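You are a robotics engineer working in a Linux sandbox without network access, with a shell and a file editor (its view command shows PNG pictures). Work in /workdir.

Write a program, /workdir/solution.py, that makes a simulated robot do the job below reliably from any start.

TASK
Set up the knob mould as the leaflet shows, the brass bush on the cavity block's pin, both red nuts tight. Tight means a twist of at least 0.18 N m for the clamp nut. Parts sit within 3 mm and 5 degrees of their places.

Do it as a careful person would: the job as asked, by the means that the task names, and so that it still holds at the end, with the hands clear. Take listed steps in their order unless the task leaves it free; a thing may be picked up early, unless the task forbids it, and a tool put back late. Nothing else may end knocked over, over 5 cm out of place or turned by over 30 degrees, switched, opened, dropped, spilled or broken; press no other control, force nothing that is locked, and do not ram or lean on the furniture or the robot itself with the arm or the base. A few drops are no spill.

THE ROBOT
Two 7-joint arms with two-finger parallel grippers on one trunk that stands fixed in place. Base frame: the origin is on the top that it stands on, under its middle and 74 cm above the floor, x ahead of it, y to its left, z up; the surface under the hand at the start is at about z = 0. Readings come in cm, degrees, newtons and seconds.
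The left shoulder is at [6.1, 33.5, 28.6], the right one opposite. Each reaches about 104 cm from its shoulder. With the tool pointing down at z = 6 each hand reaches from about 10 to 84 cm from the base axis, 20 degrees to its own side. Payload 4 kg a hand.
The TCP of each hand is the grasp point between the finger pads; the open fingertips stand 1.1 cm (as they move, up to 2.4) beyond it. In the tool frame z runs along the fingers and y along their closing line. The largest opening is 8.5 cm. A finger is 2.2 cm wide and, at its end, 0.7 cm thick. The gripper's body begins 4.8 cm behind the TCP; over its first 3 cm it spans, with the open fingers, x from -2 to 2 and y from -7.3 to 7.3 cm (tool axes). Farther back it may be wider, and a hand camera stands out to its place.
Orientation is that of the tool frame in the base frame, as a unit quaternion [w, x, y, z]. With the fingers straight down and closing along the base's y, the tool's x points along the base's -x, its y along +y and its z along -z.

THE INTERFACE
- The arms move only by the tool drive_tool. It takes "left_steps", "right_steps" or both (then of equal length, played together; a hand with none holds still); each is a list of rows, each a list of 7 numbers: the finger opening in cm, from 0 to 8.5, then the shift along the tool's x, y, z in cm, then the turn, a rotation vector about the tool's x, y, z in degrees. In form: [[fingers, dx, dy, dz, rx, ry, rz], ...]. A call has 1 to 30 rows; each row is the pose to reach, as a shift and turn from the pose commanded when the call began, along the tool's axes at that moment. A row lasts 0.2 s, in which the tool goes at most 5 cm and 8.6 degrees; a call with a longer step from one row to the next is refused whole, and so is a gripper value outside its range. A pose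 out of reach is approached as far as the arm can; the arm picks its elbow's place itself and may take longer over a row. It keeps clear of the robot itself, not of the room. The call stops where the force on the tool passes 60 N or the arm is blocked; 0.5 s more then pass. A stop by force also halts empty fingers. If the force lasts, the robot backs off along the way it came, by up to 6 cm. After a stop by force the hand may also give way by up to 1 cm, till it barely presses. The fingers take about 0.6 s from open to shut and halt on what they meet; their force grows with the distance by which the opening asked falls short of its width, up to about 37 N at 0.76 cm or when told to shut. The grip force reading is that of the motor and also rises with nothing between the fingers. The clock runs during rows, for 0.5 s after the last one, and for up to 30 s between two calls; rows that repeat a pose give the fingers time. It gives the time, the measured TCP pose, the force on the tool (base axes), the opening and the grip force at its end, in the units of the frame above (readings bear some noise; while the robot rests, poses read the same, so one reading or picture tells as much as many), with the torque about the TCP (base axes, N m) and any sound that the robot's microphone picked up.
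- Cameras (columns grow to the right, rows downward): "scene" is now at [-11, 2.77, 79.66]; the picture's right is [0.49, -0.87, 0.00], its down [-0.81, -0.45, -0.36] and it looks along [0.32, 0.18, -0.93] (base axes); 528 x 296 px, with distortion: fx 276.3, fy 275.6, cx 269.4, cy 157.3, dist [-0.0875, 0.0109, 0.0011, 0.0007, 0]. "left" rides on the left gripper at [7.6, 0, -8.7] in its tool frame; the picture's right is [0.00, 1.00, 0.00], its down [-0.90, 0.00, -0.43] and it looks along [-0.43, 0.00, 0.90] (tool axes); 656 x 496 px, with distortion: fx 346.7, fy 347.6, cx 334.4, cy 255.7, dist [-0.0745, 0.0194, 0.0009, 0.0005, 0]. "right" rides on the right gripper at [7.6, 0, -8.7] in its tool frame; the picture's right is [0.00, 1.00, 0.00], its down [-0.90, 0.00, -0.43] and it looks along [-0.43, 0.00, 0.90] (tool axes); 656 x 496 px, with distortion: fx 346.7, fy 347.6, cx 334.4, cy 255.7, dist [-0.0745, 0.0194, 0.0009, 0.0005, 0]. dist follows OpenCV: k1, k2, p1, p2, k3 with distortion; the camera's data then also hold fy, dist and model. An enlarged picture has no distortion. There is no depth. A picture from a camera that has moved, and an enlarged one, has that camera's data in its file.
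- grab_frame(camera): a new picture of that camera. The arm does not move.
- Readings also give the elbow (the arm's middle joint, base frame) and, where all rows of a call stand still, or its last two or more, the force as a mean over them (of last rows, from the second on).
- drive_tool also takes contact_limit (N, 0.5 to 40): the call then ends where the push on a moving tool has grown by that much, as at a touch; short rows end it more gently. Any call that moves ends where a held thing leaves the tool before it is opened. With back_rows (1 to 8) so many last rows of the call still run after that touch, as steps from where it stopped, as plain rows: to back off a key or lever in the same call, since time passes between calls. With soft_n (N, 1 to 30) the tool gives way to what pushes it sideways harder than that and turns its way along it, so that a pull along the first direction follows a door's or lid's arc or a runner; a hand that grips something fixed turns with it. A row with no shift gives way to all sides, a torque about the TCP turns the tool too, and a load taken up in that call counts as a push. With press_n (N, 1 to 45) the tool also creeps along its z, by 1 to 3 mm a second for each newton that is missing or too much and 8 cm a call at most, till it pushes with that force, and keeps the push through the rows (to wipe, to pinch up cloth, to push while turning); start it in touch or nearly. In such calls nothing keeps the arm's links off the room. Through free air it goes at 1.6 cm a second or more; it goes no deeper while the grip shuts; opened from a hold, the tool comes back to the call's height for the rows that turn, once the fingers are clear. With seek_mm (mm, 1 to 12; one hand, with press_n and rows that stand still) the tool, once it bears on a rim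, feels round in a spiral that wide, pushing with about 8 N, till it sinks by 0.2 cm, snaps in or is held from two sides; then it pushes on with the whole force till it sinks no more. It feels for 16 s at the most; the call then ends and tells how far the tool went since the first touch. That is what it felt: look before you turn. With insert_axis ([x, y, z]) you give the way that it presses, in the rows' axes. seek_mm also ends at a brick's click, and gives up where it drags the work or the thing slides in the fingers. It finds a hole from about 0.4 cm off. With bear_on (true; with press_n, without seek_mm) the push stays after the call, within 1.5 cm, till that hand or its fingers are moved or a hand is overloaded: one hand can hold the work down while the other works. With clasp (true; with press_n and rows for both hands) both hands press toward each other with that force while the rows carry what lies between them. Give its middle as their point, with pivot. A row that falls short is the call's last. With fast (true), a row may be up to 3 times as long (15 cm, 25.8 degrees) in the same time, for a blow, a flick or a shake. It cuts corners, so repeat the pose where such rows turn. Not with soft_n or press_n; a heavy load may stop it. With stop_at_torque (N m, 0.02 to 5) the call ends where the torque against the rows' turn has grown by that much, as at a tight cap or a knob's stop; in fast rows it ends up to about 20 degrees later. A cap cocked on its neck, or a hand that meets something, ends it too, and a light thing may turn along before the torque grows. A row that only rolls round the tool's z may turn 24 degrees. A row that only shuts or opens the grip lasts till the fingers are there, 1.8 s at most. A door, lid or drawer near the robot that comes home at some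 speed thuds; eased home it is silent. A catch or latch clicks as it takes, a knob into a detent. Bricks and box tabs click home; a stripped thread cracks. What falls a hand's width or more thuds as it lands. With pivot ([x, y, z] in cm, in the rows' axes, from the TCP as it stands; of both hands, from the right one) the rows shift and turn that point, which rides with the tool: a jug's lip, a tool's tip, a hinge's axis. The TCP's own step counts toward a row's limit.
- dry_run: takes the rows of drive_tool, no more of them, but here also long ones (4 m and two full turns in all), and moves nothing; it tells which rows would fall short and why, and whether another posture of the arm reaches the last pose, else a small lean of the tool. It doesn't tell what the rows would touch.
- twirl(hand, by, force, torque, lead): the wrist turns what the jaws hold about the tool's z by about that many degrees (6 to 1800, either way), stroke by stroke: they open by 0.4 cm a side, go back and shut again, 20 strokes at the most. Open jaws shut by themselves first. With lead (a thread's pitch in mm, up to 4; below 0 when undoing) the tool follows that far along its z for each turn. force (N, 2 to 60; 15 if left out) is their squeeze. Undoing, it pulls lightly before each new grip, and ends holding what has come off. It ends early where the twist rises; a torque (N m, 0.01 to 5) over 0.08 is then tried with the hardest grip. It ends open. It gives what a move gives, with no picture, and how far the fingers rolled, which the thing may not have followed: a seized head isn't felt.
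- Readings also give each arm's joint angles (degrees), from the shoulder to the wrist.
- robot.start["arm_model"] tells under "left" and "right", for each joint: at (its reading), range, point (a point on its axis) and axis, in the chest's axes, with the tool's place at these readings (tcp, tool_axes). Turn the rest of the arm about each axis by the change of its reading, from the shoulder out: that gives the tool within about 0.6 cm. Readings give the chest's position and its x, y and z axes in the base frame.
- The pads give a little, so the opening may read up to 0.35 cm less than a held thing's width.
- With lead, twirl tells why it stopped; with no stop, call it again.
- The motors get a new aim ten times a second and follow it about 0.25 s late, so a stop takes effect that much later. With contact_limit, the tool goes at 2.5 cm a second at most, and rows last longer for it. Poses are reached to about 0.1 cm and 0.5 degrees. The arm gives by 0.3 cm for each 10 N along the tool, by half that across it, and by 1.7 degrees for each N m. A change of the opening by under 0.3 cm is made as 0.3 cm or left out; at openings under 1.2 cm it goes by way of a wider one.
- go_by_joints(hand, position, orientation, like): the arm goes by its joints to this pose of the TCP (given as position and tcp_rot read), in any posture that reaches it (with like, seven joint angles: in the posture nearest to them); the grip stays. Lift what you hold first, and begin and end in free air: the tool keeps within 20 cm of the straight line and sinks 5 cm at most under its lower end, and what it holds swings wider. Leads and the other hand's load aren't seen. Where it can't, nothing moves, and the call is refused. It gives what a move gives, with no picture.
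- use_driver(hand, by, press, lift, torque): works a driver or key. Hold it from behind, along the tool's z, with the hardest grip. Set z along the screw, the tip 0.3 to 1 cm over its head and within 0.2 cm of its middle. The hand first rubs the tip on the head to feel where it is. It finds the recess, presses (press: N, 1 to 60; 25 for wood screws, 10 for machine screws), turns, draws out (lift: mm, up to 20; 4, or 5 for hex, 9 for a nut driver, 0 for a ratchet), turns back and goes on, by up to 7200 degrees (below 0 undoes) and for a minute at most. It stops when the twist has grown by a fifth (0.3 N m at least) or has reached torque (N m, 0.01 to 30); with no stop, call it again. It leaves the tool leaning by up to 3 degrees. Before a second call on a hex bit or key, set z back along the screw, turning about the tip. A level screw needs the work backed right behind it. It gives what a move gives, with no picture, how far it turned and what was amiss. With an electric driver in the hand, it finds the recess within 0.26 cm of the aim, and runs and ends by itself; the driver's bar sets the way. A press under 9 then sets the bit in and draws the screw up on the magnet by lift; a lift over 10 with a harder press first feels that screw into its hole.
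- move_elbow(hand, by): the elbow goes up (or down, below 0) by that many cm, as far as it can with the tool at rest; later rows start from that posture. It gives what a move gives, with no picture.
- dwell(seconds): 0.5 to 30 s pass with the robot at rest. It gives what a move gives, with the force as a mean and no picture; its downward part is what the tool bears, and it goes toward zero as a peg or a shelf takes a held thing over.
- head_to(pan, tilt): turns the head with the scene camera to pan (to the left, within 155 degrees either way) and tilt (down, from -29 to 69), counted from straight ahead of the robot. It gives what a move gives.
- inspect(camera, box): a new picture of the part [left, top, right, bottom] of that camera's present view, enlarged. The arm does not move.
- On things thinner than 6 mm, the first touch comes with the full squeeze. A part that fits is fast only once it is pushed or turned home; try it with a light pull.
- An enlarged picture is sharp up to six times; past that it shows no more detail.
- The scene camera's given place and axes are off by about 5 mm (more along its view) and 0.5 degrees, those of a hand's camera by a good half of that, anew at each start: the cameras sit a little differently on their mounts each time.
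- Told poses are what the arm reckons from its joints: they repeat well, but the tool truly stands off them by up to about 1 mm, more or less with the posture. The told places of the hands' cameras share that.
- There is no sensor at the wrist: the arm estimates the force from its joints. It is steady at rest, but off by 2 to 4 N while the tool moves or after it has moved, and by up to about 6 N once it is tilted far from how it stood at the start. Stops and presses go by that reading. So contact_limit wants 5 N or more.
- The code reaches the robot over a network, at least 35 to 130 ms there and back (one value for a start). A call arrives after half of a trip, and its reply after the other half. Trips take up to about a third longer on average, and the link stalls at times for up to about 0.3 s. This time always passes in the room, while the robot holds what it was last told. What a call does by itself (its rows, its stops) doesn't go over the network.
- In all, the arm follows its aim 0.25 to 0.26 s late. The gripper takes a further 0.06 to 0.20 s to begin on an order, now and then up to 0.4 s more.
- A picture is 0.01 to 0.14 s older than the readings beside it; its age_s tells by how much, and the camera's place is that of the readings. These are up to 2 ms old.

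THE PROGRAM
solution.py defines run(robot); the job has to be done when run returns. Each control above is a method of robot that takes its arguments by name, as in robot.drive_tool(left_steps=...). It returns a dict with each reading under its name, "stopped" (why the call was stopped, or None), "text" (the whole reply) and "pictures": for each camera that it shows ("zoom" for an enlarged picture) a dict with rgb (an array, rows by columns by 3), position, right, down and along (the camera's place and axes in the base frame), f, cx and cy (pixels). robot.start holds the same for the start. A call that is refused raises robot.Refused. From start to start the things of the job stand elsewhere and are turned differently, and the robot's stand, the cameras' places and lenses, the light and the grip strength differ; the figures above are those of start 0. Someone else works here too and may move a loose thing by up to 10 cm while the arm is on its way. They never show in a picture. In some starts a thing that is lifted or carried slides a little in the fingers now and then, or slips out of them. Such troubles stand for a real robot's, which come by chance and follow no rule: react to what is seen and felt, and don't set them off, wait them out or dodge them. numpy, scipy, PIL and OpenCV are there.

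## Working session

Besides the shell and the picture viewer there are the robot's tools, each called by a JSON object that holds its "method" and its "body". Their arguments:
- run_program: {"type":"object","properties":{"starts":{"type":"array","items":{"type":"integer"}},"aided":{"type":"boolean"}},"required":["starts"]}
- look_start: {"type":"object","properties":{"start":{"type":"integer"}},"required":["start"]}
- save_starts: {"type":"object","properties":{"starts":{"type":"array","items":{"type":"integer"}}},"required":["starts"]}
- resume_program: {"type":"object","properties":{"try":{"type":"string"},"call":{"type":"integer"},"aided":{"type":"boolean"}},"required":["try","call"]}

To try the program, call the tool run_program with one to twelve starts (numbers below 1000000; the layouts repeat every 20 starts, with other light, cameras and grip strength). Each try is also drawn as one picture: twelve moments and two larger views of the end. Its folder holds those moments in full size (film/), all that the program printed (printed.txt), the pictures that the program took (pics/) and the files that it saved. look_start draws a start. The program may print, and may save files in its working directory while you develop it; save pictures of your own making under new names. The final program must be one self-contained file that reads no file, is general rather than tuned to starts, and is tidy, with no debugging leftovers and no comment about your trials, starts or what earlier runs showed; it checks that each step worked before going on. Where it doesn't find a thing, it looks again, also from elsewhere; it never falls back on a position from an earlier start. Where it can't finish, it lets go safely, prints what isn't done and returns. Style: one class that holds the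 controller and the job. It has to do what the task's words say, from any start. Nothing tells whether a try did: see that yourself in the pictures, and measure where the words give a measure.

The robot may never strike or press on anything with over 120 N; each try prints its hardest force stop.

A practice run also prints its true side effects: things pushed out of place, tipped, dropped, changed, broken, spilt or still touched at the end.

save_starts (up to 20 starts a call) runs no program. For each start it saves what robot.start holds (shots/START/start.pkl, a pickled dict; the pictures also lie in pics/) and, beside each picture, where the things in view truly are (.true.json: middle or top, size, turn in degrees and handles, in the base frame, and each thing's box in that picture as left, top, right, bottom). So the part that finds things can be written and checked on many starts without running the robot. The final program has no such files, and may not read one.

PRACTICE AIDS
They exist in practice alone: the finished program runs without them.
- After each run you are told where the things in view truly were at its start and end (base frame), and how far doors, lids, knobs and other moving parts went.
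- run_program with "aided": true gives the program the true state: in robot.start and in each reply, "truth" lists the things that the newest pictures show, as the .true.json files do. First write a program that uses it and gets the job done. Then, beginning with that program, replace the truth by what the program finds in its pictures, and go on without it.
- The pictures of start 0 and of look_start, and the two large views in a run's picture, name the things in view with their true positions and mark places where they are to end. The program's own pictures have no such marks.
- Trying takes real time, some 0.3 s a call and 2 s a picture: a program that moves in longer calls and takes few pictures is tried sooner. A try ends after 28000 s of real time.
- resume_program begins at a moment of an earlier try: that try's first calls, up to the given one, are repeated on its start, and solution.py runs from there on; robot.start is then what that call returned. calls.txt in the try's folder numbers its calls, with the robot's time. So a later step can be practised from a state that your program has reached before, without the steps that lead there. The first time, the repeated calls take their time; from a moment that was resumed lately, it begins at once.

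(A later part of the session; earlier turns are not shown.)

View /workdir/runs/023_start54/film.png

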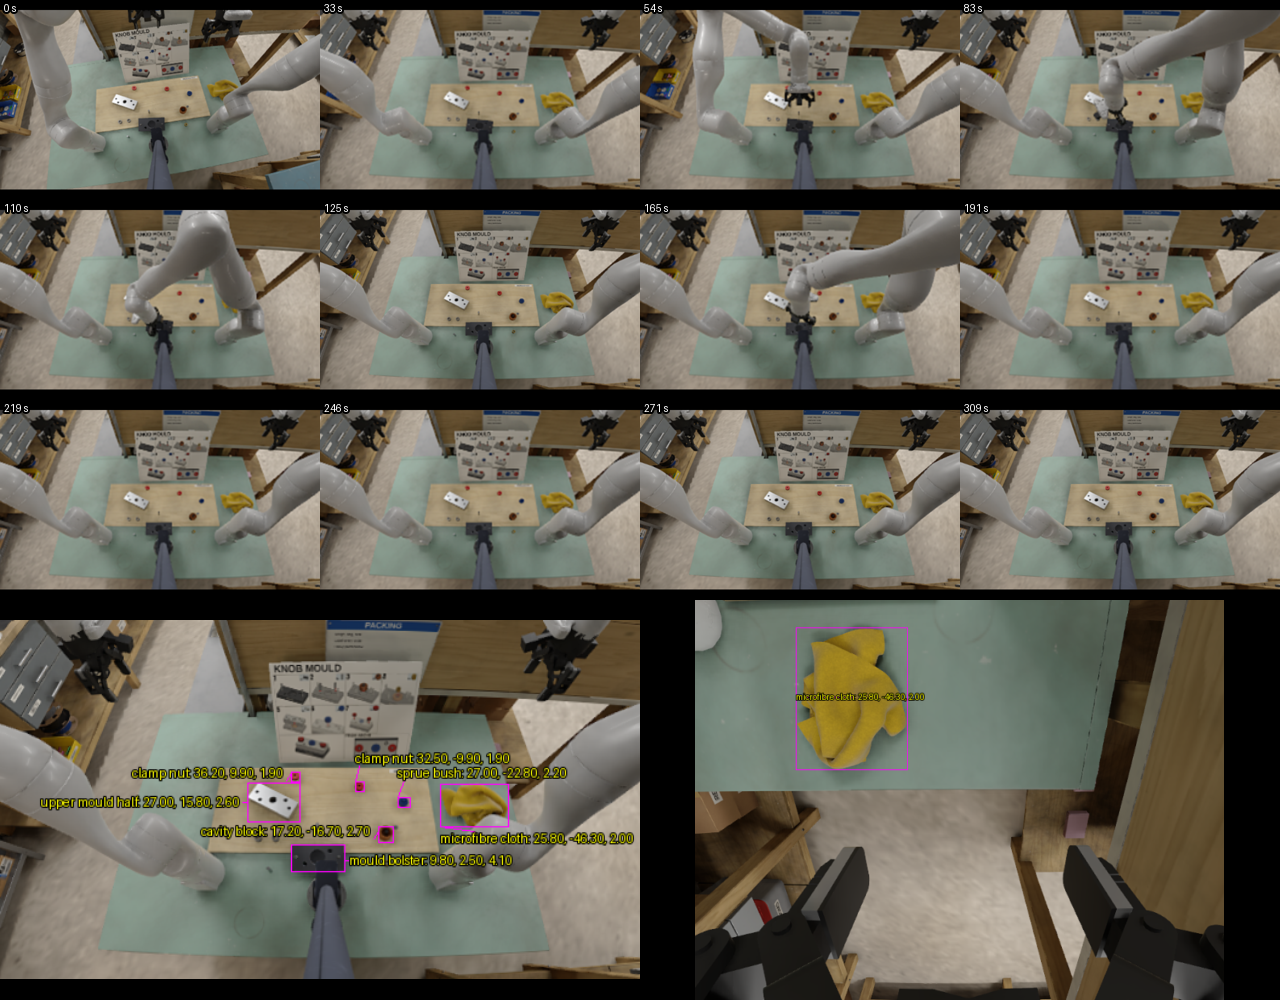

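```bash
cd /workdir && wc -l dev/*.py && cat dev/job.py
```

```text
   143 dev/arm.py
    12 dev/build.py
    36 dev/cal0.py
    10 dev/data.py
    18 dev/dbg.py
    51 dev/debug.py
    51 dev/dims.py
     6 dev/ed.py
   248 dev/find.py
    79 dev/geo.py
   787 dev/job.py
    49 dev/lib0.py
    99 dev/lib1.py
    13 dev/mont.py
    10 dev/ov.py
    73 dev/shapes.py
    22 dev/sumr.py
    30 dev/t1.py
     9 dev/t2.py
    22 dev/t3.py
    31 dev/t4.py
    18 dev/t5.py
     8 dev/t6.py
    12 dev/t7.py
    10 dev/t8.py
    29 dev/t9.py
   255 dev/vision.py
  2131 total
from arm import *
# ---------------------------------------------------------------- the job

AREA = (0, 56, -52, 52)
STEPS = [SimpleNamespace(kind=kind, seat=frame([*place, seat]), depth=mouth - seat, caught=caught)
         for kind, place, seat, mouth, caught in (  # the heights of its seat and its mouth, and where it is caught over its seat
             ('guide pin', PIN_HOLES[0], 1.0, PLATE, 0.6), ('guide pin', PIN_HOLES[1], 1.0, PLATE, 0.6),
             ('cavity block', (0, 0), 1.0, PLATE, 0.85), ('brass bush', (0, 0), 2.2, 4.05, 1.2),
             ('upper half', (0, 0), PLATE, 6.8, 1.0), ('sprue bush', (0, 0), 4.2, 5.0, 0.7),
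             ('clamp nut', STUDS[0], 5.0, 6.8, 1.25), ('clamp nut', STUDS[1], 5.0, 6.8, 1.25))]
ORDER = STEPS + [STEPS[-2]]  # the first nut is tried again at the end, as the second may have relieved it
NUT_TORQUE = 0.3
NUT_LEAD = 1.25
SAFE_HEIGHT = 9.3
GIVE = 0.045
ELBOW_UP = [-23, 18, 0, 88, 0, 75, 113]
ELBOW_OUT = [-58, 27, -52, 88, 20, 83, 96]
TRIES = 14


class MouldSetter:
    """Drives the robot through the leaflet's steps. A step that goes wrong raises RuntimeError and is tried anew."""

    def __init__(self, robot):
        self.robot = robot
        self.reading = dict(robot.start)
        self.lenses = dict(robot.start['pictures'])
        self.mounts = {hand: inverse(self.pose(hand)) @ camera_pose(self.lenses[hand]) for hand in SIDES}
        self.corrections = {hand: np.eye(4) for hand in SIDES}
        self.calibration = {hand: None for hand in SIDES}
        self.scene_shift = None
        self.opening = {hand: 8.5 for hand in SIDES}
        self.hand = 'right'
        self.load = None
        self.board = None
        self.mould = None
        self.parts = []
        self.placed = []
        self.misses = []
        self.search_rolls = itertools.cycle((None, 100, -100))
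        self.last_seen = np.array([25.0, 0.0, 0.0])

    # ------------------------------------------------------------ moving

    def pose(self, hand=None):
        hand = hand or self.hand
        w, x, y, z = self.reading[hand + '_tcp_rot']
        return frame(self.reading[hand + '_position'], Rotation.from_quat([x, y, z, w]).as_matrix())

    def width(self):
        return self.reading[self.hand + '_gripper_width']

    def path_through(self, hand, stops):
        return path(hand, [self.pose(hand)] + stops, -SIDES[hand] * self.reading[hand + '_joint angles'][6])

    def drive(self, rows, **options):
        """Plays rows of a shift and a turn; tells why they were stopped, or None."""
        steps = [[float(value) for value in (self.opening[self.hand], *row)] for row in rows]
        self.reading.update(self.robot.drive_tool(**{self.hand + '_steps': steps}, **options))
        self.check_load()
        return self.reading['stopped']

    def check_load(self):
        """Raises a setback if the load is gone from the fingers."""
        if self.load and (self.width() < 0.6 * self.load.width or 'left the tool' in (self.reading['stopped'] or '')):
            kind, self.last_seen = self.load.kind, self.pose()[:3, 3]
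            self.release()
            raise RuntimeError(f'the {kind} has slipped from the fingers')

    def follow(self, poses, **options):
        for first in range(0, len(poses), 20):
            base = inverse(poses[first - 1] if first else self.pose())
            moves = [base @ pose for pose in poses[first:first + 20]]
            if self.drive([(*move[:3, 3], *rotvec(move[:3, :3])) for move in moves], **options):
                return self.reading['stopped']
        return None

    def move(self, *stops):
        """Goes through free air by these stops, and checks that it got there."""
        for limit in (2.5, 0.25):
            stopped = self.follow(self.path_through(self.hand, list(stops)))
            if stopped:
                raise RuntimeError(f'the {self.hand} arm was stopped: {stopped}')
            miss = apart(self.pose(), stops[-1]) + np.linalg.norm(rotvec(self.pose()[:3, :3].T @ stops[-1][:3, :3])) / 12
            if miss < 0.25:
                return
            if miss > limit:
                raise RuntimeError(f'the {self.hand} arm fell short')
            stops = stops[-1:]

    def feel(self, goal, force, pace=0.3):
        """Goes straight toward the goal till it meets that force; tells whether it did."""
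        start = self.pose()
        shares = np.linspace(0, 1, math.ceil(apart(start, goal) / pace) + 2)[1:]
        turn = rotvec(goal[:3, :3] @ start[:3, :3].T)
        return self.follow([frame(start[:3, 3] + share * (goal[:3, 3] - start[:3, 3]), rot(share * turn) @ start[:3, :3])
                            for share in shares], contact_limit=force)

    def press(self, force, **options):
        """Pushes down the mould's axis with that force, and eases off again."""
        axis = -self.pose()[:3, :3].T @ self.mould.pose[:3, 2]
        self.drive([np.zeros(6)] * 20, press_n=force, insert_axis=axis.tolist(), **options)
        self.ease_off()

    def ease_off(self):
        """Takes up the give of an arm that bears on something."""
        back = 0.12 + GIVE * max(self.reading[self.hand + '_ft_force'][2], 0)
        self.drive([(*(back * self.pose()[2, :3]), 0, 0, 0)] * 2)

    def open_to(self, opening):
        if opening != self.opening[self.hand]:
            self.opening[self.hand] = opening
            self.drive([np.zeros(6)])

    def carried_points(self, hand):
        points = hand_points(round(self.reading[hand + '_gripper_width'], 1))
        if self.load and hand == self.hand:
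            return np.vstack([points, apply(self.load.pose, body_points(self.load.kind)[::3])])
        return points

    def raised(self, hand, pose):
        """The pose lifted so that the hand and its load pass over everything on the table."""
        lowest = min(apply(pose, points)[:, 2].min() for points in (self.carried_points(hand), [[0, 0, 2.4]]))
        return shifted(pose, max(0.0, SAFE_HEIGHT - lowest) * UP)

    def rise(self):
        """Lifts the hand clear of the table: straight up or, where the robot's own body is in the way, slantwise."""
        up = self.raised(self.hand, self.pose())
        try:
            self.move(up)
        except RuntimeError:
            inward = (np.array([32, 10 * SIDES[self.hand], 0]) - up[:3, 3]) * [1, 1, 0]
            self.move(shifted(up, inward * min(1, 6 / np.linalg.norm(inward))))
            self.misses.append(SimpleNamespace(kind=None, place=up[:3, 3], tool=up))
            raise

    def route(self, hand, goal, onward=()):
        """Stops that lead clear of everything to the goal, from where the arm can go onward; None if there are none."""
        start = self.pose(hand)
        up, over = self.raised(hand, start), self.raised(hand, goal)
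        strip = [frame([np.clip(pose[0, 3], 29, 33), pose[1, 3], max(pose[2, 3], 14.0)], pose[:3, :3]) for pose in (up, over)]
        near = np.linalg.norm(start[:2, 3] - goal[:2, 3]) < 5 and between(start[:3, 0], goal[:3, 0]) < 10
        for stops in [[goal]] * bool(near) + [[up, over, goal], [up, *strip, over, goal]]:
            poses = self.path_through(hand, stops)
            aloft = [pose for pose in poses if min(apart(pose, start), apart(pose, goal)) > 0.5]
            if all(27 < posture(hand, pose).distance < 68.5 for pose in aloft) and not (
                    aloft and crowding(aloft, self.carried_points(hand)[::2], self.obstacles()) > 25):
                if self.reaches(hand, self.path_through(hand, stops + list(onward))):
                    return stops
        return None

    def reaches(self, hand, poses):
        """Whether the arm can follow these poses, by its own reckoning."""
        base, rows, turn = inverse(self.pose(hand)), [], np.zeros(3)
        for pose in poses[::-max(2, math.ceil(len(poses) / 28))][::-1]:
            move = base @ pose
            short = rotvec(move[:3, :3])
            turn = min(short, short * (1 - 360 / max(np.linalg.norm(short), 1e-6)), key=lambda way: np.linalg.norm(way - turn))
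            rows.append([float(value) for value in (self.opening[hand], *move[:3, 3], *turn)])
        try:
            return 'every row is in reach' in self.robot.dry_run(**{hand + '_steps': rows})['text']
        except self.robot.Refused:
            return False

    def effort(self, option):
        """A cost for the arm's strain and turn in an option, and for its likeness to what has failed before."""
        last = option.poses[-1]
        cost = max(strain(option.hand, pose) for pose in option.poses + getattr(option, 'later', []))
        cost += between(self.pose(option.hand)[:3, 0], last[:3, 0]) / 200
        return cost + 2 * sum(apart(last, miss.tool) < 12 and between(last[:3, 0], miss.tool[:3, 0]) < 50 for miss in self.misses)

    def choose(self, options, obstacles):
        """The cheapest of these options that its arm can carry out, with its stops; None if there is none.

        An option has a hand, a cost, the poses it goes through, and the points that have to stay clear there."""
        queue = [(option.cost + 0.8 * (option.hand != self.hand), index, 0) for index, option in enumerate(options)]
        heapq.heapify(queue)
        asked = collections.Counter()
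        while queue:
            cost, index, stage = heapq.heappop(queue)
            option = options[index]
            if cost == math.inf or asked[option.hand] >= 20:
                continue
            if stage < 2:
                cost += crowding(option.poses, option.points, obstacles) if stage else self.effort(option)
                heapq.heappush(queue, (cost, index, stage + 1))
                continue
            asked[option.hand] += 1
            self.use(option.hand)
            option.stops = self.route(option.hand, option.poses[0], option.poses[1:])
            if option.stops:
                return option
        return None

    def go(self, goal):
        stops = self.route(self.hand, goal)
        if not stops:
            raise RuntimeError(f'no way is clear for the {self.hand} arm')
        self.move(*stops)

    def set_elbow(self, joints):
        if np.abs(np.subtract(self.reading[self.hand + '_joint angles'], joints)).max() > 20:
            self.reading.update(self.robot.go_by_joints(hand=self.hand, position=self.reading[self.hand + '_position'],
                                                        orientation=self.reading[self.hand + '_tcp_rot'], like=joints))

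    def park(self):
        """Takes the hand aside, out of the head's view and the other arm's way."""
        side = SIDES[self.hand]
        rest = frame([43, 49 * side, 16 if self.load else 34], pointing_down(-90 * side))
        if apart(self.pose(), rest) > 1:
            self.rise()
            here = self.pose()
            aloft = frame([np.clip(here[0, 3], 29, 36), here[1, 3], max(here[2, 3], rest[2, 3] - 4)], here[:3, :3])
            self.move(*(self.board is not None and self.route(self.hand, rest) or [aloft, rest]))
        if not self.load:
            self.set_elbow(ELBOW_UP)

    def use(self, hand):
        if hand != self.hand:
            self.park()
            self.set_elbow(ELBOW_OUT)
            self.hand = hand
            self.park()

    # ------------------------------------------------------------ what is known of the table

    def bodies(self, but=None):
        """The loose parts, the bolster and the parts on it as (kind, pose)."""
        bodies = [(part.kind, part.pose) for part in self.parts if part is not but]
        if self.mould and not self.mould.held:
            bodies += [('bolster', self.mould.pose)] * (self.mould is not but)
            closed = self.mould is but and but.kind == 'closed mould'
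            bodies += [(step.kind, self.mould.pose @ step.seat) for step in self.placed
                       if step is not but and not (closed and step.kind in BLOCKS)]
        return bodies

    def things(self, but=None):
        return [(pose, SHAPES[kind].solids) for kind, pose in self.bodies(but)]

    def floors(self, but=None):
        return [('board', self.board)] + [(kind, pose) for kind, pose in self.bodies(but) if kind in BLOCKS]

    def furniture(self):
        leaflet = self.board @ frame([16.3, 0, 0], rot([0, 35, 0]))
        return [(self.board, FIXTURES), (np.eye(4), TRUNK + [rod(5.0, 0, 70)]), (leaflet, [box(5, 36, 0, 34, 5)])]

    def obstacles(self):
        surfaces = [(np.eye(4), [box(200, 200, -20, -0.25)]), (self.board, [box(14.0, 33.0, -20, BOARD_TOP - 0.25)])]
        return self.things() + self.furniture() + surfaces

    def may_be(self, kind, pose):
        """Whether a loose part may be there: on the table before the leaflet, not in its seat, and no known mistake."""
        middle = middle_of(kind, pose)
        ahead, aside, _ = apply(inverse(self.board), middle)
        seats = [middle_of(kind, self.mould.pose @ step.seat) for step in self.placed if step.kind == kind]
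        misses = [miss for miss in self.misses if miss.kind == kind and np.linalg.norm((miss.place - middle)[:2]) < 1.5]
        return (-38 < ahead < 16.3 and abs(aside) < 56 and len(misses) < 2
                and all(np.linalg.norm(seat - middle) > 1.2 for seat in seats))

    def knows_of(self, kind):
        return any(thing and thing.kind == kind and self.may_be(kind, thing.pose) for thing in self.parts + [self.mould])

    def mould_kind(self):
        return self.mould.kind if self.mould else 'bolster'

    # ------------------------------------------------------------ looking

    def window(self, camera, pose, points):
        """The box of the camera's picture that holds these points."""
        lens = self.lenses[camera]
        local = apply(inverse(pose), points)
        flat = np.clip(local[:, :2] / np.maximum(local[:, 2:], 1.0), -1.2, 1.2)
        at = flat * (1 + lens['dist'][0] * (flat ** 2).sum(1, keepdims=True)) * lens['f'] + [lens['cx'], lens['cy']]
        limit = np.array(lens['rgb'].shape[1::-1]) - 1
        return np.clip(at.min(0), 0, limit - 40), np.clip(at.max(0), 40, limit)

    def enlarged(self, camera, low, high):
        self.reading.update(self.robot.inspect(camera=camera, box=[int(value) for value in (*low, *high)]))
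        self.check_load()
        return self.reading['pictures']['zoom']

    def look(self, kind, pose, margin):
        """An enlarged view from the hand of a part at this pose and of that margin round it."""
        camera = self.pose() @ self.mounts[self.hand]
< truncated lines 314-522 >
...           raise self.missed(thing)
        pose = inverse(self.pose()) @ plan.part
        self.load = SimpleNamespace(kind=thing.kind, pose=shifted(pose, [0, -middle_of(thing.kind, pose)[1], 0]),
                                    width=plan.width, opening=round(min(plan.width + 1.2, 8.5), 1), slid=0.0,
                                    axis=plan.part[:3, 2],
                                    upright=max(between(self.pose()[:3, 2], -UP), tilt(plan.part)) < 5)
        self.mould.held = thing is self.mould
        self.parts = [part for part in self.parts if part is not thing]
        self.rise()
        self.see_load()

    def release(self):
        opening, self.load, self.mould.held = self.load.opening, None, False
        self.open_to(opening)

    def stands_firm(self, pose, slant=1.5):
        """Whether the bolster at this pose lies level, with all its feet on the board."""
        return tilt(pose) < slant and ground(apply(pose, FEET), [('board', self.board)]).min() > 0

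    def suits(self, pose):
        """Whether the mould can be set up at this pose: it stands firm, and both hands can turn over it."""
        studs = apply(pose, [(*stud, 0) for stud in STUDS])
        return self.stands_firm(pose) and (np.abs(studs[:, :2] - [30, 0]) < [11.5, 21]).all()

    def put_down(self):
        """Sets the load on a free spot of the board, upright if the hand can do that."""
        self.rise()
        kind, held = self.load.kind, self.load.pose
        up = held[:3, 2] if between(held[:3, 2], -UP) < 56 else np.cross(held[:3, 2], np.cross(-UP, held[:3, 2]))
        axes = rot(swing(self.pose()[:3, :3] @ up, UP)) @ self.pose()[:3, :3]
        others = self.things() + self.furniture()
        points = hand_points(self.load.opening)
        options = []
        for x, y in itertools.product(np.arange(-10, 10.1, 2), np.arange(-28, 28.1, 2)):
            spot = apply(self.board, [x, y, BOARD_TOP])
            for turn in range(0, 360, 30):
                pose = resting(kind, rot(turn * UP) @ axes @ held[:3, :3], spot, BOARD_TOP)
                body = apply(pose, body_points(kind)[::7])
                room = min(distances(body, *other).min() for other in others)
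                if room < 1.0 and kind not in BLOCKS:
                    break
                if room > 1.0 and (self.suits(pose) if self.mould.held else ground(body, [('board', self.board)]).min() > 0):
                    tool = pose @ inverse(held)
                    cost = max(5 - room, 0) + sum(np.linalg.norm(spot - at) for at in (self.pose()[:3, 3], [29, 0, 0])) / 12
                    if tilt(pose) > 5:  # a part that has to lie points sideways, and another way than before
                        cost += 4 * abs(pose[0, 2]) + 6 * (between(pose[:3, 2], self.load.axis) < 50)
                    options.append(SimpleNamespace(hand=self.hand, cost=cost, part=pose, points=points,
                                                   poses=[self.raised(self.hand, tool), shifted(tool, 2.5 * UP), shifted(tool, 0.4 * UP)]))
        option = self.choose(options, self.obstacles())
        if not option:
            raise RuntimeError(f'there is no room to put the {kind} down')
        self.last_seen = middle_of(kind, option.part)
        self.move(*option.stops, option.poses[1])
        self.see_load()
        pose = self.pose() @ self.load.pose
        turn = swing(pose[:3, 2], UP) if tilt(option.part) < 1 else np.zeros(3)
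        pose = resting(kind, rot(turn) @ pose[:3, :3], middle_of(kind, option.part), BOARD_TOP)
        self.move(shifted(pose, 0.8 * UP) @ inverse(self.load.pose))
        self.feel(shifted(pose, -0.8 * UP) @ inverse(self.load.pose), 6 + 8 * (kind in BLOCKS), 0.15)
        self.ease_off()
        if self.mould.held:
            self.mould.pose, self.mould.exact = pose, False
        else:
            self.parts.append(SimpleNamespace(kind=kind, pose=pose, score=1.0))
        self.release()
        self.rise()

    # ------------------------------------------------------------ the steps

    def see_mould(self, hands):
        """Measures the mould with one of the hands."""
        aside = (0, 9) if self.load and self.load.kind in BLOCKS else (0, 0)
        self.viewpoint(apply(self.mould.pose, PLATE * UP), hands, aside)
        if self.calibration[self.hand] != 'exact':
            self.calibrate()
        else:
            self.see(self.mould)
            self.mould.exact = True

    def ready_bolster(self):
        """The leaflet's first step: the bolster lies flat."""
        if not (self.load or self.knows_of(self.mould_kind())):
            self.search(self.mould_kind())
        for _ in range(3):
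            if self.mould.held:
                self.put_down()
            if not self.mould.exact:
                self.see_mould([self.hand] if self.load else list(SIDES))
            if self.suits(self.mould.pose):
                return
            if self.load:
                self.put_down()
            self.pick(self.mould, self.board[:3, 3])
        raise RuntimeError('the bolster does not lie flat')

    def tool_at(self, step, height, spin=None):
        """The tool's pose that holds the load at that height over its seat, with the least turn or at that spin."""
        held = self.load.pose
        if spin is None:
            spin = rotvec((inverse(self.mould.pose) @ self.pose() @ held)[:3, :3])
            axes = rot(swing(rot(spin)[:, 2], UP)) @ rot(spin)
            spin = round(heading(axes[:, 0]) / 180) * 180 if step.kind in BLOCKS else heading(axes[:, 0])
        return self.mould.pose @ step.seat @ frame(height * UP, rot(spin * UP)) @ inverse(held)

    def height_of_load(self, step):
        return (inverse(self.mould.pose @ step.seat) @ self.pose() @ self.load.pose)[2, 3]

    def lower(self, step, force):
        """Lowers the load into its seat, feeling for it where it bears on the rim; tells whether it went in straight."""
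        fingers, mould = hand_points(self.load.width), self.things()
        deepest = next((height + 0.05 for height in np.arange(step.depth, -0.5, -0.05) if any(
            distances(apply(self.tool_at(step, height), fingers), *thing).min() < 0.08 for thing in mould)), -0.5)
        self.move(self.tool_at(step, step.depth + 0.4))
        touched = self.feel(self.tool_at(step, deepest), 10, 0.25)
        height = self.height_of_load(step)
        self.log('in', step.kind, round(height, 2), self.reading[self.hand + '_ft_force'], round(deepest, 2), bool(touched))
        free = not touched and height < min(deepest + 0.15, step.depth - 0.45)
        if (height < step.caught - 0.25 or free) and step.kind != 'sprue bush':
            self.ease_off()
            return True
        self.press(10 if step.kind in ('cavity block', 'clamp nut') else force, seek_mm=3)
        self.log('seek', step.kind, round(self.height_of_load(step), 2), self.reading[self.hand + '_ft_force'])
        if step.kind != 'guide pin':
            self.see_load(touched=True)
        return self.height_of_load(step) < step.caught and tilt(self.pose() @ self.load.pose) < 7

    def insert(self, step):
        """Brings the load to its seat and lets go; tells whether that was possible as it is held."""
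        if between(self.load.pose[:3, 2], -UP) > 56:
            return False
        self.last_seen = self.mould.pose[:3, 3]
        if step.kind in BLOCKS:
            self.see_mould([self.hand])
        points = hand_points(self.load.opening)
        options = []
        for spin in range(0, 360, 180 if step.kind in BLOCKS else 15):
            poses = [self.tool_at(step, height, spin) for height in (step.depth + 0.7, step.depth / 2 + 0.3, 0.5)]
            options.append(SimpleNamespace(hand=self.hand, cost=0, poses=[self.raised(self.hand, poses[0])] + poses, points=points))
        option = self.choose(options, self.obstacles())
        if not option:
            return False
        self.move(*option.stops)
        for attempt in range(3):
            if step.kind not in BLOCKS:
                self.see(self.mould)
            self.see_load(touched=attempt > 0)
            self.move(self.tool_at(step, step.depth + 0.7))
            self.see_load()
            if self.load.slid > 0.3 and not self.load.upright and step.kind not in BLOCKS:
                return False
            if self.lower(step, 28 + 8 * attempt):
                break
            self.rise()
        else:
            return False
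        self.release()
        self.placed.append(step)
        self.rise()
        return True

    def is_placed(self, step):
        return any(step is other for other in self.placed)

    def height_in_seat(self, step):
        """Looks how far the step's part stands proud of its seat; if it isn't there, notes that and gives None."""
        centre = apply(self.mould.pose, step.seat[:3, 3])
        self.use(min(SIDES, key=lambda hand: strain_over(hand, centre) + 2 * (hand != self.hand)))
        if self.calibration[self.hand] != 'exact':
            self.calibrate()
        for roll in (None, 80, -80):
            if roll is not None or np.linalg.norm((self.pose()[:3, 3] - centre)[:2]) > 3 or self.pose()[2, 2] > -0.95:
                self.viewpoint(centre, [self.hand], roll=roll)
            self.open_to(max(self.opening[self.hand], 6.0))
            view = self.see(self.mould)
            view.screens += self.things(but=step)
            pose, score = find_in_seat(step.kind, view, self.mould.pose @ step.seat, step.depth + 0.3)
            local = inverse(self.mould.pose @ step.seat) @ pose
            self.log('seat', step, pose, score, view, local)
            if score > 0.45 and np.linalg.norm(local[:2, 3]) < 0.25 and tilt(local) < 5:
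                return local[2, 3]
        self.placed = [other for other in self.placed if other is not step]
        return None

    def over_seat(self, step, height, opening):
        """Takes the hand along the seat's axis till its fingertips are that high over the seat."""
        options = []
        for spin in range(0, 360, 15):
            tool = self.mould.pose @ step.seat @ frame((height + fingertip(opening)) * UP, pointing_down(spin))
            options.append(SimpleNamespace(hand=self.hand, cost=0, poses=[self.raised(self.hand, tool), tool], points=hand_points(opening)))
        option = self.choose(options, self.furniture() + [(self.mould.pose, STUD_RODS)])
        if not option:
            raise RuntimeError(f'the hand cannot get at the {step.kind}')
        self.open_to(opening)
        self.move(*option.stops)
        if self.feel(option.poses[-1], 8) and apart(self.pose(), option.poses[-1]) > 0.6:
            raise RuntimeError(f'something is in the way at the {step.kind}')

    def press_home(self, step, proud):
        """Presses on the part with the fingertips."""
        self.over_seat(step, proud + size(step.kind)[1] + 0.4, 1.25 if step.kind == 'brass bush' else 0.0)
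        self.feel(shifted(self.pose(), -0.9 * UP), 8, 0.15)
        self.press(45)
        self.open_to(2.6)
        self.rise()

    def tighten(self, step, proud):
        """Runs the nut down its stud; tells whether the twist has risen to the torque asked for."""
        width, height = GRIPS[step.kind]
        self.over_seat(step, proud + height + fingertip(width) - fingertip(4.0) + 0.05, 4.0)
        for _ in range(5):
            self.reading.update(self.robot.twirl(hand=self.hand, by=1440, force=15, torque=NUT_TORQUE, lead=NUT_LEAD))
            self.log('twirl', self.reading['text'])
            tight = 'rose to the torque' in self.reading['text']
            tips = (inverse(self.mould.pose @ step.seat) @ self.pose())[2, 3] - fingertip(width)
            if tight or tips < 0.2:
                break
        self.open_to(4.4)
        self.rise()
        return tight

    def secure(self, step):
        """Sees to it that the placed part is home: the sprue bush pressed in, a nut tight."""
        fast = step.kind not in ('sprue bush', 'clamp nut')
        for attempt in range(5):
            proud = self.height_in_seat(step)
            if proud is None:
                raise RuntimeError(f'the {step.kind} is not in its seat')
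            if fast and proud < (0.15 if attempt == 0 else 0.24):
                return
            if step.kind == 'clamp nut':
                fast = self.tighten(step, proud)
            else:
                self.press_home(step, proud)
                fast = True
        raise RuntimeError(f'the {step.kind} does not go home')

    def fit(self, step, retry):
        """Carries out one step of the leaflet, from wherever an earlier try of it has left off."""
        self.ready_bolster()
        regrasps = itertools.count()
        if retry and not self.load and not self.is_placed(step):
            self.placed.append(step)
            self.height_in_seat(step)
        while not self.is_placed(step):
            if not self.load:
                self.parts = [part for part in self.parts if self.may_be(part.kind, part.pose)]
                if not self.knows_of(step.kind):
                    self.search(step.kind)
                part = max((part for part in self.parts if part.kind == step.kind), key=lambda part: part.score)
                self.pick(part, (self.mould.pose @ step.seat)[:3, 3])
            if not self.insert(step):
                self.put_down()
                if next(regrasps) > 2:
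                    raise RuntimeError(f'the {step.kind} does not go in')
        self.secure(step)
        if step.kind == 'upper half':
            self.mould.kind = 'closed mould'

    def let_down(self):
        """Lowers the load where it is, till it bears on something, and lets go."""
        self.feel(shifted(self.pose(), -(lowest(self.load.kind, self.pose() @ self.load.pose) + 0.5) * UP), 10)
        self.release()

    def finish(self):
        """Puts down what is still held and takes the hands away."""
        for action in (lambda: self.load and self.put_down(), lambda: self.load and self.let_down(), self.park):
            try:
                action()
            except (RuntimeError, self.robot.Refused) as trouble:
                print(f'While clearing away: {trouble}.')

    def run(self):
        for number, step in enumerate(ORDER):
            for attempt in range(TRIES):
                try:
                    if attempt or not number:
                        self.survey()
                    self.fit(step, attempt > 0)
                    print(f'The {step.kind} is in place.')
                    break
                except (RuntimeError, self.robot.Refused) as trouble:
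                    print(f'Setback: {trouble}.')
            else:
                self.finish()
                print('Not done: ' + ', '.join(left.kind for left in STEPS[number:] or [step]) + '.')
                return
        self.finish()
        print('The mould is set up.')

    def log(self, *values):
        pass


def run(robot):
    MouldSetter(robot).run()
```

```bash
cd /workdir && cat dev/arm.py
```

```text
from find import *
# ---------------------------------------------------------------- the arms and their grasps

SHOULDERS = {'left': np.array([6.1, 33.5, 28.6]), 'right': np.array([6.1, -33.5, 28.6])}
SIDES = {'left': 1, 'right': -1}
WRIST = 30.95
GRIPS = {  # the width between the fingers, and the height of the fingertips over the part's foot
    'bolster': (7.2, 0.8), 'closed mould': (7.2, 0.8), 'upper half': (5.6, 1.0), 'guide pin': (1.0, 2.4),
    'cavity block': (4.0, 1.35), 'brass bush': (1.6, 0.98), 'sprue bush': (3.0, 0.98), 'clamp nut': (2.75, 0.5)}


def fingertip(width):
    """How far the fingertips stand beyond the TCP at this opening."""
    return math.sqrt(5.715 ** 2 - (width / 2 - 0.6) ** 2) - 3.285


def finger_solids(width):
    tip, half = fingertip(width), width / 2
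    return [solid for side in (-1, 1) for solid in (
        box(1.1, 0.375, tip - 3.75, tip, 0, side * (half + 0.375)),
        box(0.8, 0.4, tip - 3.75, tip - 0.6, 0, side * (half + 1.15)),
        box(2.0, 1.55, tip - 5.7, tip - 3.7, 0, side * (half + 1.55)))]


def skin(solid, spacing):
    """Points all over the solid's surface."""
    if solid.round:
        angle = np.linspace(0, 2 * np.pi, math.ceil(2 * np.pi * solid.half[0] / spacing), endpoint=False)
        levels = np.linspace(-1, 1, math.ceil(2 * solid.half[2] / spacing) + 1)
        points = np.vstack([np.c_[np.cos(angle), np.sin(angle), np.full_like(angle, z)] for z in levels])
    else:
        points = np.array(list(itertools.product(*(np.linspace(-1, 1, math.ceil(2 * half / spacing) + 1)
                                                   for half in solid.half))))
        points = points[np.abs(points).max(1) > 0.999]
    return solid.middle + points * solid.half


@functools.lru_cache(None)
def hand_points(width):
    """Points on the fingers, the gripper's body, its camera and the wrist, in the tool's frame."""
    return np.vstack([skin(solid, 0.65) for solid in finger_solids(width)]
                     + [skin(box(2.0, 7.3, -7.8, -4.8), 0.9), skin(box(3.65, 2.6, -14, -7.3, 6.65), 1.1),
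                        skin(rod(4.7, -14, -7.8), 1.2), skin(rod(5.5, -36, -14), 2.5)])


def pointing_down(azimuth):
    """The axes of a tool that points down, with its camera toward that azimuth."""
    return rot(azimuth * UP) @ np.diag([1.0, -1.0, -1.0])


def posture(hand, pose):
    """The tool's lean and azimuth, the bearing of its wrist from the shoulder, and the wrist's distance."""
    lean = swing(-UP, pose[:3, 2])
    wrist = pose[:3, 3] - WRIST * pose[:3, 2] - SHOULDERS[hand]
    return SimpleNamespace(lean=lean, azimuth=heading(rot(-lean) @ pose[:3, 0]), bearing=heading(wrist),
                           distance=float(np.linalg.norm(wrist)))


def strain(hand, pose):
    """A cost that grows toward the limits of the arm's reach and of its roll; infinite beyond them."""
    arm = posture(hand, pose)
    stretch, roll = abs(arm.distance - 47.7) / 20.2, abs(wrap(arm.azimuth - arm.bearing)) / 160
    return 2 * stretch ** 4 + roll ** 6 if max(stretch, roll) < 1 else math.inf


def strain_over(hand, place):
    """The strain, 8 at most, of pointing the hand down at that place."""
    return min(strain(hand, frame(place + 2 * UP, pointing_down(heading(place - SHOULDERS[hand])))), 8)


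def path(hand, stops, roll):
    """Closely spaced poses through these stops; the wrist has that roll at first and never passes its limit."""
    poses = []
    for a, b in zip(stops, stops[1:]):
        start, end = posture(hand, a), posture(hand, b)
        roll += wrap(start.azimuth - start.bearing - roll)
        turn = wrap(end.azimuth - start.azimuth)
        if abs(turn) > 12:
            turn = wrap(end.azimuth - end.bearing) - roll + wrap(end.bearing - start.bearing)
        roll += turn - wrap(end.bearing - start.bearing)
        count = math.ceil(max(apart(a, b) / 4, (abs(turn) + np.linalg.norm(end.lean - start.lean)) / 8, 1e-3))
        for share in np.arange(1, count + 1) / count:
            axes = rot(start.lean + share * (end.lean - start.lean)) @ pointing_down(start.azimuth + share * turn)
            poses.append(frame(a[:3, 3] + share * (b[:3, 3] - a[:3, 3]), axes))
    return poses


def crowding(poses, points, obstacles):
    """A cost that grows as points, riding on each of these poses, come near the obstacles; infinite at a touch."""
    cloud = np.vstack([apply(pose, points) for pose in poses])
    cost = 0.0
    for pose, solids in obstacles:
        if distances(cloud[::9], pose, solids).min() < 5:
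            gap = distances(cloud, pose, solids).min()
            if gap < 0.1:
                return math.inf
            cost += 2 * max(1.6 - gap, 0) ** 2 + 200 * max(0.3 - gap, 0)
    return cost


def holds(kind, pose):
    """Ways to set the fingers at the part, as (cost, their width, the pose of their tips in its frame, its pose)."""
    width, height = GRIPS[kind]
    body = SHAPES[kind].solids[0]
    if kind in BLOCKS:
        rolls = {0, -round(math.degrees(math.asin(pose[2, 1])))}
        for spin, lean, along, higher, roll in itertools.product(
                (0, 180), (0, -12, 12, -20, 20), (0, -1, 1, -1.6, 1.6), (0, 0.6), rolls):
            tips = frame([along, 0, height + higher], rot([roll, 0, 0]) @ pointing_down(spin) @ rot([0, lean, 0]))
            yield abs(lean) / 8 + along ** 2 + 2 * higher + abs(roll) / 2, width, tips, pose
        return
    for axis in (pose[:3, 2], -pose[:3, 2])[:2 if kind in REVERSIBLE else 1]:
        part = frame(middle_of(kind, pose) - axis * size(kind)[1] / 2,
                     rot(swing(UP, axis)) @ rot((5 < between(UP, axis) < 175) * heading(axis) * UP))
        for spin, side, aside in itertools.product(range(0, 360, 15), (-1, 1), (0, -0.65, 0.65)):
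            for lean in (0, 20, 35, 45)[side < 0:]:
                low = max(height, 0.12 + 1.1 * math.sin(math.radians(lean)))
                tips = frame(low * UP, pointing_down(spin)) @ frame([aside, 0, 0], rot([0, side * lean, 0]))
                yield lean / 8 + 6 * abs(aside), width, tips, part
            for lean in (70, 90, 110, 135, 160, 180):
                tips = frame(body.middle, pointing_down(spin) @ rot([0, side * lean, 0])) @ frame([aside, 0, 0.7])
                yield 14 + 12 * (lean > 135) + abs(aside), width, tips, part
            endwise = frame(size(kind)[1] / 2 * UP, rot(spin * UP) @ rot([90 * side, 0, 0]))
            yield 24 + abs(aside), size(kind)[1], endwise @ frame([aside, 0, min(size(kind)[0] - 0.15, 0.8)]), part


def grasps(kind, pose, floors):
    """Ways to grasp the part at this pose, as (cost, the fingers' width, the tool's pose, the part's pose).

    The dear ones only serve to turn the part over or to take it out of a corner."""
    body = SHAPES[kind].solids[0]
    flank = body.middle + np.outer(np.linspace(-1, 1, 40), body.half * UP)
    for cost, width, tips, part in holds(kind, pose):
        tips = part @ tips
        if tips[2, 2] < -0.6:
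            corners = apply(tips, [[x, y, 0] for x in (-1.1, 1.1) for y in (-width / 2 - 0.4, width / 2 + 0.4)])
            lift = max(0.0, (ground(corners, floors) + 0.12 - corners[:, 2]).max())
            tips = shifted(tips, lift * UP)
            x, _, z = apply(inverse(tips) @ part, flank).T
            held = 2 * body.half[2] * np.mean((np.abs(x) < 1.05 + 2 * (kind in BLOCKS)) & (z < 0))
            if held > 0.4:
                cost += between(tips[:3, 2], -UP) / 30 + 4 * abs(tips[2, 1]) + 3 * lift
                yield cost, width, tips @ frame(-fingertip(width) * UP), part
```

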